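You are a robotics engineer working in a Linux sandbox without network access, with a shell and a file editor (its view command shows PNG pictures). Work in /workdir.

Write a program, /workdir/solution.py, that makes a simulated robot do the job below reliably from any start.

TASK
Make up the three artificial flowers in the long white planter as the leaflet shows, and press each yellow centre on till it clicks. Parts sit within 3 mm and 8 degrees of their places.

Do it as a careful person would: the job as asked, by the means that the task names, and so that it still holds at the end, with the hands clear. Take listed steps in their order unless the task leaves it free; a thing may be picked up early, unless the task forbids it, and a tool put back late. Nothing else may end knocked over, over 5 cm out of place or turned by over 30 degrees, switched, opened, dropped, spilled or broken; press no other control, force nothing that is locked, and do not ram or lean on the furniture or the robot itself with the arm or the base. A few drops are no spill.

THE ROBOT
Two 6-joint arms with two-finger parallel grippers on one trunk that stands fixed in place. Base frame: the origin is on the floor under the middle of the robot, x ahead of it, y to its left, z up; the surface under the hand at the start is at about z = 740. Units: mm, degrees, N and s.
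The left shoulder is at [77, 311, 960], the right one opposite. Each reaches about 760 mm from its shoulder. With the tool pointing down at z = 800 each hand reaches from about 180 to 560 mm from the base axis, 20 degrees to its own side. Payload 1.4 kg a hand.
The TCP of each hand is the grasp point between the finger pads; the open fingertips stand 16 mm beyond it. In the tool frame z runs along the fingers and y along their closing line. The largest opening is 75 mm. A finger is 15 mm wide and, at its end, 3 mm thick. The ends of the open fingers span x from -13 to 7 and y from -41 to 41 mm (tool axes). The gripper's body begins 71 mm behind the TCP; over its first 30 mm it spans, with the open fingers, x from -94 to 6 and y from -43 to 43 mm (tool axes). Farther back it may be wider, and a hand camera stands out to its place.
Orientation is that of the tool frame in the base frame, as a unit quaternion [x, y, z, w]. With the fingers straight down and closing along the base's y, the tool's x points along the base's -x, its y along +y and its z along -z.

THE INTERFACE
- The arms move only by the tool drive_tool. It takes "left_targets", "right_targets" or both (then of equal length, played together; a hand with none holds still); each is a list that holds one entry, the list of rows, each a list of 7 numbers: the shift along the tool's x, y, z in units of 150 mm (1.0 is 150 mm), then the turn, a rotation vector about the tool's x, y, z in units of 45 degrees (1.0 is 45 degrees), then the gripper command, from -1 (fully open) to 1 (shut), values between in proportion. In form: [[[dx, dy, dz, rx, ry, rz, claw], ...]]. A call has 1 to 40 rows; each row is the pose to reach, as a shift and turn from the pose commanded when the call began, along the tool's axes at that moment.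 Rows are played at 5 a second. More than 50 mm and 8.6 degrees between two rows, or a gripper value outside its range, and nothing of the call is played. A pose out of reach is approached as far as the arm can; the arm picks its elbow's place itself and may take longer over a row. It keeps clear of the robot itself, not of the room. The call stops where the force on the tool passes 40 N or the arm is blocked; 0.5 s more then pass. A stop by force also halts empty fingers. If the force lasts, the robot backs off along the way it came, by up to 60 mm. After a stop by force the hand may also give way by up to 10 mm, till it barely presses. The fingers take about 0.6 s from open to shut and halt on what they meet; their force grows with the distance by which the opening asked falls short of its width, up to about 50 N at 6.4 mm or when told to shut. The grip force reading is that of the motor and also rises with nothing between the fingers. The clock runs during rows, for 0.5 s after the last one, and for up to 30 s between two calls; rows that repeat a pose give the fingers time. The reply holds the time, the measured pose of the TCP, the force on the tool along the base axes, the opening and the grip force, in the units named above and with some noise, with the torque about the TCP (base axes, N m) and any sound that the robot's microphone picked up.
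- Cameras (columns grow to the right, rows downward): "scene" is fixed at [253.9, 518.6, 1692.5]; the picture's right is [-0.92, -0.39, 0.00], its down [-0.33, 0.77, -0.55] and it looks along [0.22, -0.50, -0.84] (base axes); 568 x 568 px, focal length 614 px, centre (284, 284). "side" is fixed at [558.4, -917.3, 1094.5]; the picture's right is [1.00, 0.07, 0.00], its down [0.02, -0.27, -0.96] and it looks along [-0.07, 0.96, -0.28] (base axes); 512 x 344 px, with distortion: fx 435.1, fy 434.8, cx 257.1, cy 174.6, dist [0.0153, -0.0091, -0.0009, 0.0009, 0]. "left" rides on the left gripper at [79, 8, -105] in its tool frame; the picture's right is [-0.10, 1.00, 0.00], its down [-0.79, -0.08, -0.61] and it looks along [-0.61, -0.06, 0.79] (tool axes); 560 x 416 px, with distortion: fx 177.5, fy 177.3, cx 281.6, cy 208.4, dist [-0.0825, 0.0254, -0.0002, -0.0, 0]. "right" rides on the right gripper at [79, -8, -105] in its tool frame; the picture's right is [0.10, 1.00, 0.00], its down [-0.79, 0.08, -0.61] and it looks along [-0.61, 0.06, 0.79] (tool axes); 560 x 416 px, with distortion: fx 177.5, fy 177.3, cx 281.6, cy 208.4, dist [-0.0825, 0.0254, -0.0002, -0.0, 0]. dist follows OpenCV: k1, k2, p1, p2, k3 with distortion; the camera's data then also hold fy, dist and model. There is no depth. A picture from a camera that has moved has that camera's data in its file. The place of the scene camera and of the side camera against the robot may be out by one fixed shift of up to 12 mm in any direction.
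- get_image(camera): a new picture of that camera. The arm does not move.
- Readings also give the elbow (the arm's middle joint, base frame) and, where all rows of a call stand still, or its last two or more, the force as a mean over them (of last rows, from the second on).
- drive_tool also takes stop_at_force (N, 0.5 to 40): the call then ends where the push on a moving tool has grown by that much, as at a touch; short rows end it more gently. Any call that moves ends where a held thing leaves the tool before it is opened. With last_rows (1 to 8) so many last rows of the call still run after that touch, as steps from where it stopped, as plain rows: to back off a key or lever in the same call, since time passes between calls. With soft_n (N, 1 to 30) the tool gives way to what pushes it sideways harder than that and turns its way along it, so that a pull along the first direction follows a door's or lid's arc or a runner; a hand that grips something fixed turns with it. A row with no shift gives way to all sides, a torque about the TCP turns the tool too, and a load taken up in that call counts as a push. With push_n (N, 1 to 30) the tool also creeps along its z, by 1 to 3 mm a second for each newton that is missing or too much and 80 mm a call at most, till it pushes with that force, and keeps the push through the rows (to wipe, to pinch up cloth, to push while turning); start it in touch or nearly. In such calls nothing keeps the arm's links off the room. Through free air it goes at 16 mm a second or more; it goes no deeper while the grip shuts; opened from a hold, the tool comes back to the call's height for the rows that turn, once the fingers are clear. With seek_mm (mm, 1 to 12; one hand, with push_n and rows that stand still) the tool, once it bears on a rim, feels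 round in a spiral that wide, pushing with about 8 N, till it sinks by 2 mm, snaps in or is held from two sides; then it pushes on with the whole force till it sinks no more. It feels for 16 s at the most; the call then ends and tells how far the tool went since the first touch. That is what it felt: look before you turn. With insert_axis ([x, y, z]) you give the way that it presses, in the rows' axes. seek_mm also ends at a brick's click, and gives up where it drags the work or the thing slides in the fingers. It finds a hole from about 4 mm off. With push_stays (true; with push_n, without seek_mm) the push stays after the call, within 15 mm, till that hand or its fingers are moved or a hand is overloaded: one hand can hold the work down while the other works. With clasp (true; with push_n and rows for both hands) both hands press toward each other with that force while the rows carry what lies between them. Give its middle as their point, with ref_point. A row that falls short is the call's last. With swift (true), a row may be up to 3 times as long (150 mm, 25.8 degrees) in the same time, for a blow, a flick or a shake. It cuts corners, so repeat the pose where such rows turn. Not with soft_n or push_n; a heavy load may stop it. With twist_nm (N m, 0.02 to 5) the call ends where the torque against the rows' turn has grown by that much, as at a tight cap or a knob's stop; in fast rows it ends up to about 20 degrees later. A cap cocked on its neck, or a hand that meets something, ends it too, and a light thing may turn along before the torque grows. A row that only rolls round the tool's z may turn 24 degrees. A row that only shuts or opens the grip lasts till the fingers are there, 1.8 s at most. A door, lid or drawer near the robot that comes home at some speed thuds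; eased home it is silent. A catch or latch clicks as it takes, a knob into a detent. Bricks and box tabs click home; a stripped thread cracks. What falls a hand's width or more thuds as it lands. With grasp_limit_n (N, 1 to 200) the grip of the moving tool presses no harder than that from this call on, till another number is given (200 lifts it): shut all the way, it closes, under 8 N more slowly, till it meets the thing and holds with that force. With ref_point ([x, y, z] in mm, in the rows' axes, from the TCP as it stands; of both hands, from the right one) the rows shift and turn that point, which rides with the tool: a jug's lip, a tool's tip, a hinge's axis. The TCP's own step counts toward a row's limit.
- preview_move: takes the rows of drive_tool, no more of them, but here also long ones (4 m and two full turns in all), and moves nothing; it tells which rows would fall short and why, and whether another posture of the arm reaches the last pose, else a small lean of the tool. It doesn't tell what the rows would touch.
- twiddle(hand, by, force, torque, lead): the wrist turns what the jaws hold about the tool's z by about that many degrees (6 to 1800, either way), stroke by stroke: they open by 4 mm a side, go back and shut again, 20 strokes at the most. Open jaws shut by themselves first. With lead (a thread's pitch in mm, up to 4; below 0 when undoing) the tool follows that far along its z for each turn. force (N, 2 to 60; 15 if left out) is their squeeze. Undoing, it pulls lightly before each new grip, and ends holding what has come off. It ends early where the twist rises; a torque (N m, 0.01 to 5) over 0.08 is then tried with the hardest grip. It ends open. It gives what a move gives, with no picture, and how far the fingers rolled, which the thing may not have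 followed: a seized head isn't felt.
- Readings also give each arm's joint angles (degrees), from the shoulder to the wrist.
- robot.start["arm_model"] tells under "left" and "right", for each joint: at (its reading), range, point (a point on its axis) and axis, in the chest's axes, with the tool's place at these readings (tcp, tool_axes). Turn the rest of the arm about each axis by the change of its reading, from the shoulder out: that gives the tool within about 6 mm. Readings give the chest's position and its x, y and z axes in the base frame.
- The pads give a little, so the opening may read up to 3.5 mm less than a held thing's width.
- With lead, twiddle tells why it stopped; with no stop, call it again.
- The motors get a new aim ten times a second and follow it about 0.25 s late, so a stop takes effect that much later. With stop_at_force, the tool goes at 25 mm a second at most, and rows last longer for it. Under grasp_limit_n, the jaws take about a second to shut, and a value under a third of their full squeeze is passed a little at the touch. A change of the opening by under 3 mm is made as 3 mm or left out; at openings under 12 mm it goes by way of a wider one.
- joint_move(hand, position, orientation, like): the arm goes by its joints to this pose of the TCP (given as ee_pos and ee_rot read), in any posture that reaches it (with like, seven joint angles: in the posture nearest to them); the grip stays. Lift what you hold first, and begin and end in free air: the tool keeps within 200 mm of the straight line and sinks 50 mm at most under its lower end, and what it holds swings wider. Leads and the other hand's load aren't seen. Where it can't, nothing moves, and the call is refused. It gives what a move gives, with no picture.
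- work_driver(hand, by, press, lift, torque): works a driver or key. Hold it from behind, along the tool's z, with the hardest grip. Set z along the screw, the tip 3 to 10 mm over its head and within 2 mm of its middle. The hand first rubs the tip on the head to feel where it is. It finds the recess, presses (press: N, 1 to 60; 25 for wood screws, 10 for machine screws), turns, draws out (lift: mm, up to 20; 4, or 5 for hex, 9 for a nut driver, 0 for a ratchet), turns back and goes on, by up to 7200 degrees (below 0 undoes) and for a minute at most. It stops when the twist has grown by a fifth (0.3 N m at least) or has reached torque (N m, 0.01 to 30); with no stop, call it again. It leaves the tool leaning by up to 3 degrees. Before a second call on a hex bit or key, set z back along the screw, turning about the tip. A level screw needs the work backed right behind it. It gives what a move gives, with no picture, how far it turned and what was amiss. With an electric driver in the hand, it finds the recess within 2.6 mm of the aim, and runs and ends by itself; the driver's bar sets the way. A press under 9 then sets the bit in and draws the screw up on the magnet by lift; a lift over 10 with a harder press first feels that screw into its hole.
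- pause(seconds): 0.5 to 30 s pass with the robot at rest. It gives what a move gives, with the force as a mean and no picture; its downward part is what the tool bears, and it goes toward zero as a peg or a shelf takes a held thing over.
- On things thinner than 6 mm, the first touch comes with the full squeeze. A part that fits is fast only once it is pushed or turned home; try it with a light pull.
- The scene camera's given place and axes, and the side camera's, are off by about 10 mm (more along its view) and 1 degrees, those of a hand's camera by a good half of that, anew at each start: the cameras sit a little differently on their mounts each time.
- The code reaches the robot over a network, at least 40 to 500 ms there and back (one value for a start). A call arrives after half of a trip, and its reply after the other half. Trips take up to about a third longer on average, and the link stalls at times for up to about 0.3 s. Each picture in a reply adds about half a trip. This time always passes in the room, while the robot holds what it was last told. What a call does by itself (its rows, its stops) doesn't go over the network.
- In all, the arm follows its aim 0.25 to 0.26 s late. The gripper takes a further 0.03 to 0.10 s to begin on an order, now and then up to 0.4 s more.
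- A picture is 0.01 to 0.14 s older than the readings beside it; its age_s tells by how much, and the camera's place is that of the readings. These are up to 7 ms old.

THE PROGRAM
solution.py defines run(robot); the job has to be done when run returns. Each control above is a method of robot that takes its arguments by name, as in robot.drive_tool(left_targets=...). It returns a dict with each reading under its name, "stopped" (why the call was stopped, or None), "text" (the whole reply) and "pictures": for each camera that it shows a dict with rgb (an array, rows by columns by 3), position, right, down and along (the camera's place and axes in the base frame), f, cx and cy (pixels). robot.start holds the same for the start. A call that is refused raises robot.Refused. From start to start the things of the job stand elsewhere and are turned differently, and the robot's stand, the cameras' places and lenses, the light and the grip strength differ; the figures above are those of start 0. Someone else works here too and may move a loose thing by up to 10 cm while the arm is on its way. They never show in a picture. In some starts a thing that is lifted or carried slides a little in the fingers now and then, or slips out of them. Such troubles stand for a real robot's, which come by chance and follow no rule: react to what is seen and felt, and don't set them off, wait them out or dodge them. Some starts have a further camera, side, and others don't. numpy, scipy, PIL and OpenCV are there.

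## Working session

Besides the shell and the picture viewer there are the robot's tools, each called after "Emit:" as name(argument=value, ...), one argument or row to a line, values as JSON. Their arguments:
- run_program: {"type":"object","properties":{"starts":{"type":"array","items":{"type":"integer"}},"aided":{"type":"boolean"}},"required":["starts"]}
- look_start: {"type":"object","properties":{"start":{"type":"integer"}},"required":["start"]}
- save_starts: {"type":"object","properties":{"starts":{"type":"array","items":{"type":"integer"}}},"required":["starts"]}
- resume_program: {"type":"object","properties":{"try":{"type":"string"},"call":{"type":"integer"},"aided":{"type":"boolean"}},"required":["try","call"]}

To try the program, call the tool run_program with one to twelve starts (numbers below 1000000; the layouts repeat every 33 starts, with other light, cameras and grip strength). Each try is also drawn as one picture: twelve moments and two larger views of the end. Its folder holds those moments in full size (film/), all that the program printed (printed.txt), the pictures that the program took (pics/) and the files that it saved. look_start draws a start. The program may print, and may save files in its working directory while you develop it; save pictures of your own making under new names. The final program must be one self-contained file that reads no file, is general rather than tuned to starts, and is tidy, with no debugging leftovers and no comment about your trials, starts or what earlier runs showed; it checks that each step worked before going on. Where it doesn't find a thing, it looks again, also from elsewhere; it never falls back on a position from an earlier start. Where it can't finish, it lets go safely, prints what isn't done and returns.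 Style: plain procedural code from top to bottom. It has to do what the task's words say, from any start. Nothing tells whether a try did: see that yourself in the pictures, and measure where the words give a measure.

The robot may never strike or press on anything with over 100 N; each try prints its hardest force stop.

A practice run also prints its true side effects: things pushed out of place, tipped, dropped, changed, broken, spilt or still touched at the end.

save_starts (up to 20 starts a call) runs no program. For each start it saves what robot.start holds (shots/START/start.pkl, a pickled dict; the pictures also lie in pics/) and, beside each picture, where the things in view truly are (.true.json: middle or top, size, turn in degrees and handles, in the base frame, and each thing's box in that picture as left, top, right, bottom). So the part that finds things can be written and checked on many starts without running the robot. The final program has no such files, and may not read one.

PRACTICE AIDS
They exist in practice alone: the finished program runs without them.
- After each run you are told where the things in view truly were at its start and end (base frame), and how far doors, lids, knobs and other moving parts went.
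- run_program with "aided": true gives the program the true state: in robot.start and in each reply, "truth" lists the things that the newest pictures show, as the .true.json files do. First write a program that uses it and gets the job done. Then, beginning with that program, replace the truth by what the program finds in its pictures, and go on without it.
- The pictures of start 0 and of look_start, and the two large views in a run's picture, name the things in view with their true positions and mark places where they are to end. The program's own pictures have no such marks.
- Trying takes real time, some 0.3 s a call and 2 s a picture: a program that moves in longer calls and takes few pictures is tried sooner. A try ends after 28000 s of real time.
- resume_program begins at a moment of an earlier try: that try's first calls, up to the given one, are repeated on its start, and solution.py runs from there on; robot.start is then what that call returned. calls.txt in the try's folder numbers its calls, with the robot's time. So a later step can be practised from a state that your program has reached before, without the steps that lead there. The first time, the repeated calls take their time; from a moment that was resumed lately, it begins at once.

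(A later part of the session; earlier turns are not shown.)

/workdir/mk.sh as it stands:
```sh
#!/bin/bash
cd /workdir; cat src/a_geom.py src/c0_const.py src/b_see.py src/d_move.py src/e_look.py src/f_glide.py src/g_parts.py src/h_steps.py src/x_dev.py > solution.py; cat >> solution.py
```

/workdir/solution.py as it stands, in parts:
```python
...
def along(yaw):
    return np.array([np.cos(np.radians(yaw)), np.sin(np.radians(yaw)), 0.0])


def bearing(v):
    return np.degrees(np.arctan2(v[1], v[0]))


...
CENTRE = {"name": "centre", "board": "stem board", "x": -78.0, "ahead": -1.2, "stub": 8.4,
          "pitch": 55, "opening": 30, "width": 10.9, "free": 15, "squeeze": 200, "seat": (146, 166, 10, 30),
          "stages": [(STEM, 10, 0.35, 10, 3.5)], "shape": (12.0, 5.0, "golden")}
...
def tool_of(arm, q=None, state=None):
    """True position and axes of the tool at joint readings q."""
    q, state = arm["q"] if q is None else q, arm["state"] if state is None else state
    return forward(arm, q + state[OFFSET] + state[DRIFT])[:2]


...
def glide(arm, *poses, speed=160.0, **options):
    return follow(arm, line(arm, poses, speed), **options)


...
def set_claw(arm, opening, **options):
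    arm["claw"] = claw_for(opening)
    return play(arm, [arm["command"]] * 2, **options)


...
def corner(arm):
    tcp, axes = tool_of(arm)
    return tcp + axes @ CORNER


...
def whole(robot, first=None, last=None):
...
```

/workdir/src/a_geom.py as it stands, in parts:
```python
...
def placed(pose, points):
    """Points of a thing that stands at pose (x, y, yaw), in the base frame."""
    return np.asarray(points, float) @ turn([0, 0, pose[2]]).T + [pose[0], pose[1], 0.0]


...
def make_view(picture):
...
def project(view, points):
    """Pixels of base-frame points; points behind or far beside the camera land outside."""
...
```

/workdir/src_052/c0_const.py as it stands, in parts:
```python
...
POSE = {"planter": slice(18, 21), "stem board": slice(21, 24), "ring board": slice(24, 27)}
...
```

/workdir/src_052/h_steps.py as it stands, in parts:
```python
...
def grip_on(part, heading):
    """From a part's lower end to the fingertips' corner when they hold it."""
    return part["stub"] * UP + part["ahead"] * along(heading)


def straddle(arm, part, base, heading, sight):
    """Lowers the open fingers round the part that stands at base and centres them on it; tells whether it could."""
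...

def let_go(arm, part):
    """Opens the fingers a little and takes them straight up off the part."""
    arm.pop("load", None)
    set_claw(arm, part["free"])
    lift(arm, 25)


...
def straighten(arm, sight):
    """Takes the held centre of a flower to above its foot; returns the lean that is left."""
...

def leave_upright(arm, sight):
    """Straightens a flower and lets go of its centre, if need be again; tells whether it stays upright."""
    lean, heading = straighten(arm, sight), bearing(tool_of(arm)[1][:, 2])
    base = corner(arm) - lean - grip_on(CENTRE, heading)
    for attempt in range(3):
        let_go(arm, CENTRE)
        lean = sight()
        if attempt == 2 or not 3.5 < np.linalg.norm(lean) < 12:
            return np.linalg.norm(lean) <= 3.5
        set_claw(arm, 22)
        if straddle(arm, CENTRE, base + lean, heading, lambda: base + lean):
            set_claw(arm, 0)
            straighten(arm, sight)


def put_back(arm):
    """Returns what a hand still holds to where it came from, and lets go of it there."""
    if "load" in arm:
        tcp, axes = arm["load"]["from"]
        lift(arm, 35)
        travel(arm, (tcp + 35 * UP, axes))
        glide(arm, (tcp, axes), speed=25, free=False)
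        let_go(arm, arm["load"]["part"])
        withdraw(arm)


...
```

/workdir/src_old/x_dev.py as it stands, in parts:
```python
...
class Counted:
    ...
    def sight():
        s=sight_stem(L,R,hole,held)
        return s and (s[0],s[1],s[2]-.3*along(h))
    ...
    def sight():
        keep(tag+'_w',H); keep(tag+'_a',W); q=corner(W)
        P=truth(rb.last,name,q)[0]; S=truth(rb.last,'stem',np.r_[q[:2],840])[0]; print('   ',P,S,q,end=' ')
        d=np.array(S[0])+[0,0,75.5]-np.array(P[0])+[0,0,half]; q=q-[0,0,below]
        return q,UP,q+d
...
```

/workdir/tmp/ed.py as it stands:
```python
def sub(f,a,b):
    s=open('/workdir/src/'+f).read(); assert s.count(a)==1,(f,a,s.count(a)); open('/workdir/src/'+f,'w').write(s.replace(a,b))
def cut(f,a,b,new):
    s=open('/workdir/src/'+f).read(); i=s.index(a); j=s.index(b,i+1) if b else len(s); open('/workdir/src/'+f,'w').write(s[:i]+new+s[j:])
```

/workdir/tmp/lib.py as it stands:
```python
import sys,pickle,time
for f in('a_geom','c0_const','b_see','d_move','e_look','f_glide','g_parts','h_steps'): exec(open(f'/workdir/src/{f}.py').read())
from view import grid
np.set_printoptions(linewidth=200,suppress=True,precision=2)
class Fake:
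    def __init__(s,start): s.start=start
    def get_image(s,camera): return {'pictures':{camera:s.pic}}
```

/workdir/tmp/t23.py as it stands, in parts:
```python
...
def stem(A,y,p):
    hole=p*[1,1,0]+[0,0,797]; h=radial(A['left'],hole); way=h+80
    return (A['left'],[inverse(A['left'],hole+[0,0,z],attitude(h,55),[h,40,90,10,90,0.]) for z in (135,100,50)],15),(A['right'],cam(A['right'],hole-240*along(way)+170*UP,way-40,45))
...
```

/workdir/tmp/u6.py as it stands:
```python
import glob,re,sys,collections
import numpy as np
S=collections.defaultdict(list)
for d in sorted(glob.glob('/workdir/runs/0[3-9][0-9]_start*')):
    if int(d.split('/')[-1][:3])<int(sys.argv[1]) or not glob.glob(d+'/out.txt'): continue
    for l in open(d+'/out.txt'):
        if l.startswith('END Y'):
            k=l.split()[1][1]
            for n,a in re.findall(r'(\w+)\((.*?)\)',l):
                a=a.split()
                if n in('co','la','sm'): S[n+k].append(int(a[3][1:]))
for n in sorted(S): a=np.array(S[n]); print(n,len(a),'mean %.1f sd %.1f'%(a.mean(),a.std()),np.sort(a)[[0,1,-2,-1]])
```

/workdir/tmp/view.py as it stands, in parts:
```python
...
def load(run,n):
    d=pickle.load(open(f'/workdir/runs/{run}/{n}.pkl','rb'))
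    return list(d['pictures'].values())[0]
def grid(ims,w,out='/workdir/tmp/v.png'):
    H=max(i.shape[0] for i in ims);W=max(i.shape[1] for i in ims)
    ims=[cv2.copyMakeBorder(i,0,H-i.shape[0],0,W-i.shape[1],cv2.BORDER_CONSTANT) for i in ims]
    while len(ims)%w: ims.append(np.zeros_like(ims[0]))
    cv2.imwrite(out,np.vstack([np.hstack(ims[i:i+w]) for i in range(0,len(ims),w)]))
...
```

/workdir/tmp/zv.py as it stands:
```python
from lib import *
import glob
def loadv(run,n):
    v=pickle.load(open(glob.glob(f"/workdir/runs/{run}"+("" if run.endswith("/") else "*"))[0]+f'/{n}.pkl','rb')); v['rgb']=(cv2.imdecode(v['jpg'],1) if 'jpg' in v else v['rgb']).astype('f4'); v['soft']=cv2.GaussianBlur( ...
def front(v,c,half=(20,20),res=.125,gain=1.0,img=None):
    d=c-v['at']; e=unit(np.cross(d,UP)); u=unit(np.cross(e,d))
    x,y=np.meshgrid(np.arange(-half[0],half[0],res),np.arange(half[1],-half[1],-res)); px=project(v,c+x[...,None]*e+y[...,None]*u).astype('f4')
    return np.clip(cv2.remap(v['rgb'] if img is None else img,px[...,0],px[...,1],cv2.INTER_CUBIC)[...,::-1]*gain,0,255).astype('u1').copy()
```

View /workdir/tmp/v.png

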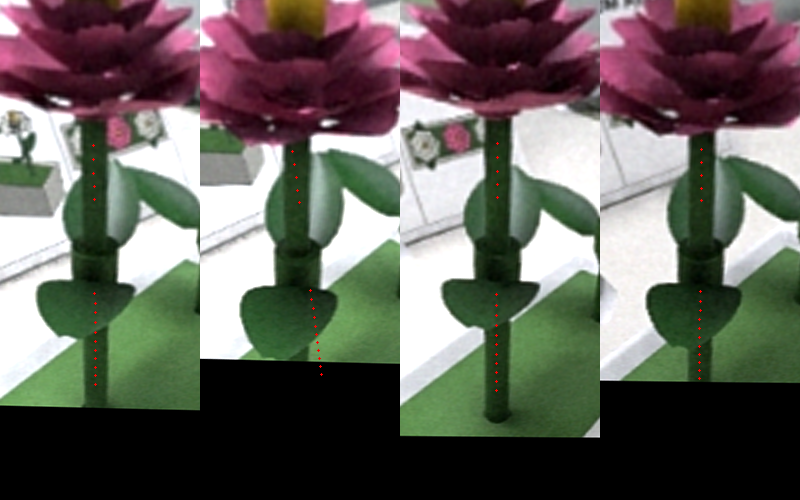

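```bash
cd /workdir/tmp && python - <<'E'
from ed import *
cut('h_steps.py','def leave_upright(','def put_back(','''def uncover(arm):
    """Lets go of a centre and draws back till the hand's camera sees the whole stem."""
    let_go(arm, CENTRE)
    tcp, axes = tool_of(arm)
    glide(arm, (tcp - 40 * along(bearing(axes[:, 2])), axes), speed=70)


def leave_upright(arm, sight):
    """Straightens a flower and lets go of its centre, if need be again; tells whether it stays upright."""
    lean, heading = straighten(arm, sight), bearing(tool_of(arm)[1][:, 2])
    base = corner(arm) - lean - grip_on(CENTRE, heading)
    for attempt in range(3):
        uncover(arm)
        lean = sight()
        if np.linalg.norm(lean) < 3.5:
            return True
        if attempt < 2 and np.linalg.norm(lean) < 12:
            set_claw(arm, 22)
            if straddle(arm, CENTRE, base + lean, heading, lambda: base + lean):
                set_claw(arm, 0)
                straighten(arm, sight)
    return False


''')
sub('h_steps.py','''        let_go(arm, part)
        arm["leans"]''','''        uncover(arm)
        arm["leans"]''')
E
python u6.py 41 | tail -12; cd ..; grep "CHECKPOINT Y0" runs/053_start1001/out.txt;  ./mk.sh <<'E'
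def run(robot): whole(robot, first="Y0")
E
./ck.sh 053_start1001 Y0;  python -m py_compile solution.py; ls runs/052_start1000/pics | wc -l; ls runs/052_start1000/pics | tail -3
```

```text
co0 36 mean 0.4 sd 1.1 [-2 -2  2  3]
co1 38 mean 0.3 sd 0.5 [0 0 1 1]
co2 36 mean 0.3 sd 1.0 [-2 -1  2  3]
la0 36 mean -0.2 sd 0.7 [-1 -1  1  1]
la1 38 mean -0.6 sd 1.3 [-4 -3  1  3]
la2 36 mean -0.4 sd 0.6 [-1 -1  1  1]
sm0 36 mean -0.6 sd 0.8 [-3 -3  0  1]
sm1 38 mean -0.5 sd 1.1 [-5 -3  1  1]
sm2 36 mean -1.1 sd 0.9 [-3 -3  0  0]
CHECKPOINT Y0 call 585 t 953.9
598
753_right.png
756_right.json
756_right.png
```

```bash
cd /workdir/runs/052_start1000; grep -n joint_move calls.txt | tr '\n' ';' | sed 's/ s joint_move//g'; echo; awk '{print $1,$2}' calls.txt | tail -1; ls pics/*.png | sed 's/pics.//; s/.png//; s/_left/l/; s/_right/r/' | tr '\n' ' ' | cut -c900-1300; sed -n 1,3p calls.txt; python -c "
import json;print(json.load(open('pics/753_right.json')).keys())"
```

```text
1:1 1.3;14:14 21.8;147:147 200.7;197:197 269.0;251:251 341.4;296:296 409.8;329:329 464.0;376:376 529.5;417:417 593.5;463:463 653.9;511:511 715.3;550:550 773.0;601:601 839.7;653:653 907.7;
702 968.8
462l 466r 468r 471r 475l 478r 480r 481l 483r 484l 486r 487l 489r 490l 492r 493l 495r 496l 498r 499l 506l 510l 514r 516r 519r 521r 525l 527r 529r 530l 532r 533l 536r 537l 539r 540l 542r 543l 545r 546l 548r 549l 556l 559l 563r 566r 569r 571r 575l 577r 579r 580l 582r 583l 585r 586l 588r 589l 597l 600r 604l 606l 609l 611l 615r 617l 619l 620r 622l 623r 626l 627r 629l 630r 632l 633r 645l 646r 649r 652r 6
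1 1.3 s joint_move
2 4.4 s drive_tool
3 4.6 s get_image
dict_keys(['position', 'right', 'down', 'along', 'f', 'cx', 'cy', 'fy', 'dist', 'model', 'age_s'])
```

```bash
cd /workdir/tmp; cat > w8.py <<'E'
from zv import *
import json
def ld(n):
    p='/workdir/runs/052_start1000/pics/'+n; d=json.load(open(p+'.json')); d['rgb']=cv2.imread(p+'.png')[...,::-1]; return make_view(d)
ims=[]
for n in ('481','484','487','490','493','496','499','506'):
    v=ld(n+'_left'); ims.append(front(v,np.array([522,-125,905.]),(40,45),.4,1.2)); cv2.putText(ims[-1],n,(3,12),0,.45,(0,0,255),1)
for n in ('475','478','480','486','492','498','620','633'):
    try: im=cv2.imread(f'/workdir/runs/052_start1000/pics/{n}_right.png'); im=cv2.resize(im[130:230,230:330][::-1,::-1],(200,225),interpolation=cv2.INTER_CUBIC)
    except Exception: continue
    im=(255*(im/255.)**.7).astype('u1'); cv2.putText(im,n,(3,12),0,.45,(0,0,255),1); ims.append(im)
grid(ims,8)
E
python w8.py
```

```text
[ WARN:0@0.631] global loadsave.cpp:275 findDecoder imread_('/workdir/runs/052_start1000/pics/475_right.png'): can't open/read file: check file path/integrity
```

View /workdir/tmp/v.png

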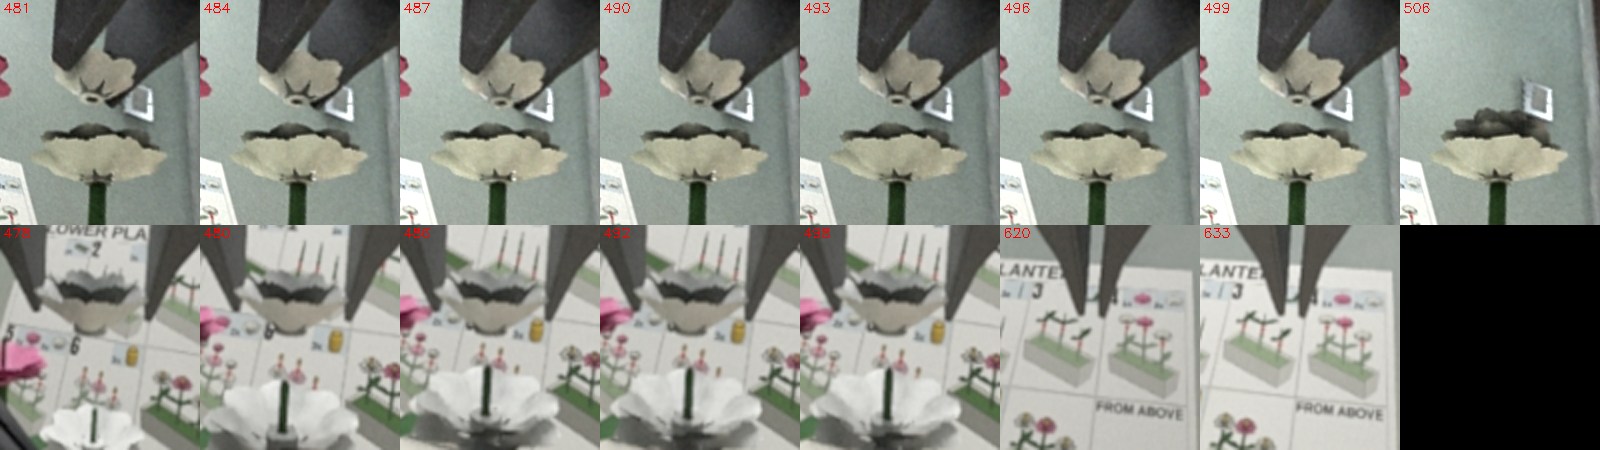

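```bash
cd /workdir/tmp; ls ../runs/053_start1000/pics/*right.png | sed 's/.*pics.//; s/_right.png//' | tr '\n' ' ' | cut -c330-520; grep -E "===== (S0|Y0|Y2)" ../runs/053_start1000/out.txt; cat > w8.py <<'E'
from zv import *
import json
def ld(n):
    p='/workdir/runs/052_start1000/pics/'+n; d=json.load(open(p+'.json')); d['rgb']=cv2.imread(p+'.png')[...,::-1]; return make_view(d)
ims=[]
def crop(rgb,px,name):
    x,y=np.round(px).astype(int); im=cv2.resize(rgb[y-26:y+26,x-40:x+40][::-1,::-1,::-1],None,fx=5,fy=5,interpolation=cv2.INTER_CUBIC)
    im=np.clip(im*200/np.percentile(im,90),0,255).astype('u1'); cv2.putText(im,name,(3,12),0,.45,(0,0,255),1); return im
B=[loadv('053_start1000/',n) for n in ('S0_y','Y0_b','Y0_y')]
P=[project(v,placed(v['state'][POSE['planter']],[70,0,898])) for v in B]
for n,p in zip(('506_left','615_right','649_right'),P): ims.append(crop(ld(n)['rgb'],p,n))
for v,p in zip(B,P): ims.append(crop(v['rgb'],p,'rerun'))
grid(ims,3)
E
python w8.py
```

```text
05 408 421 430 432 435 437 438 442 445 447 450 456 467 476 478 481 483 484 488 491 493 496 499 502 506 509 512 521 529 532 535 537 539 540 544 547 549 552 555 558 568 576 578 581 583 584 588 
===== S0 call 422 t 573.0
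===== Y0 call 562 t 751.4
===== Y2 call 610 t 816.7
```

View /workdir/tmp/v.png

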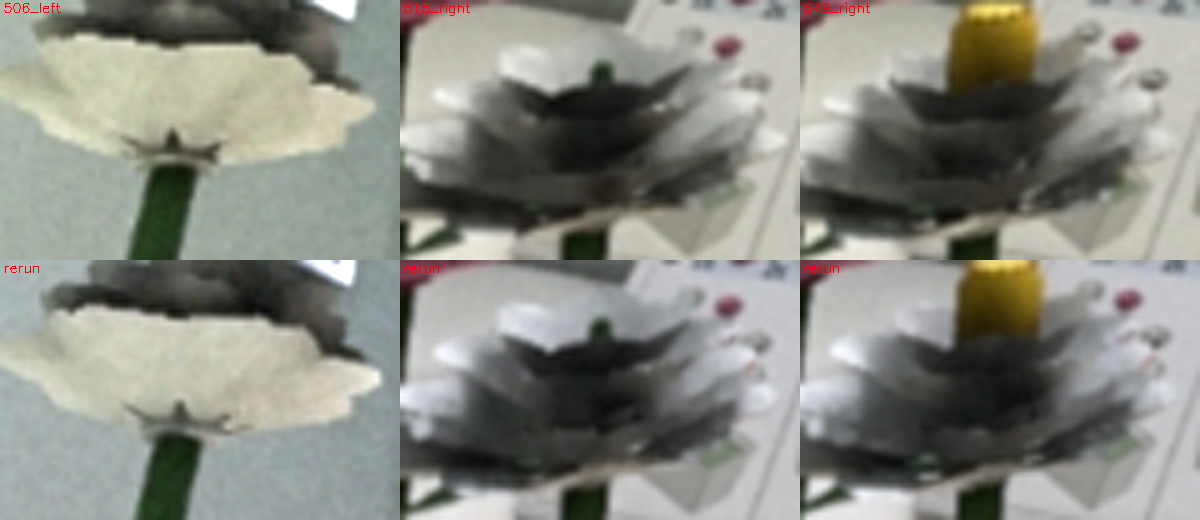

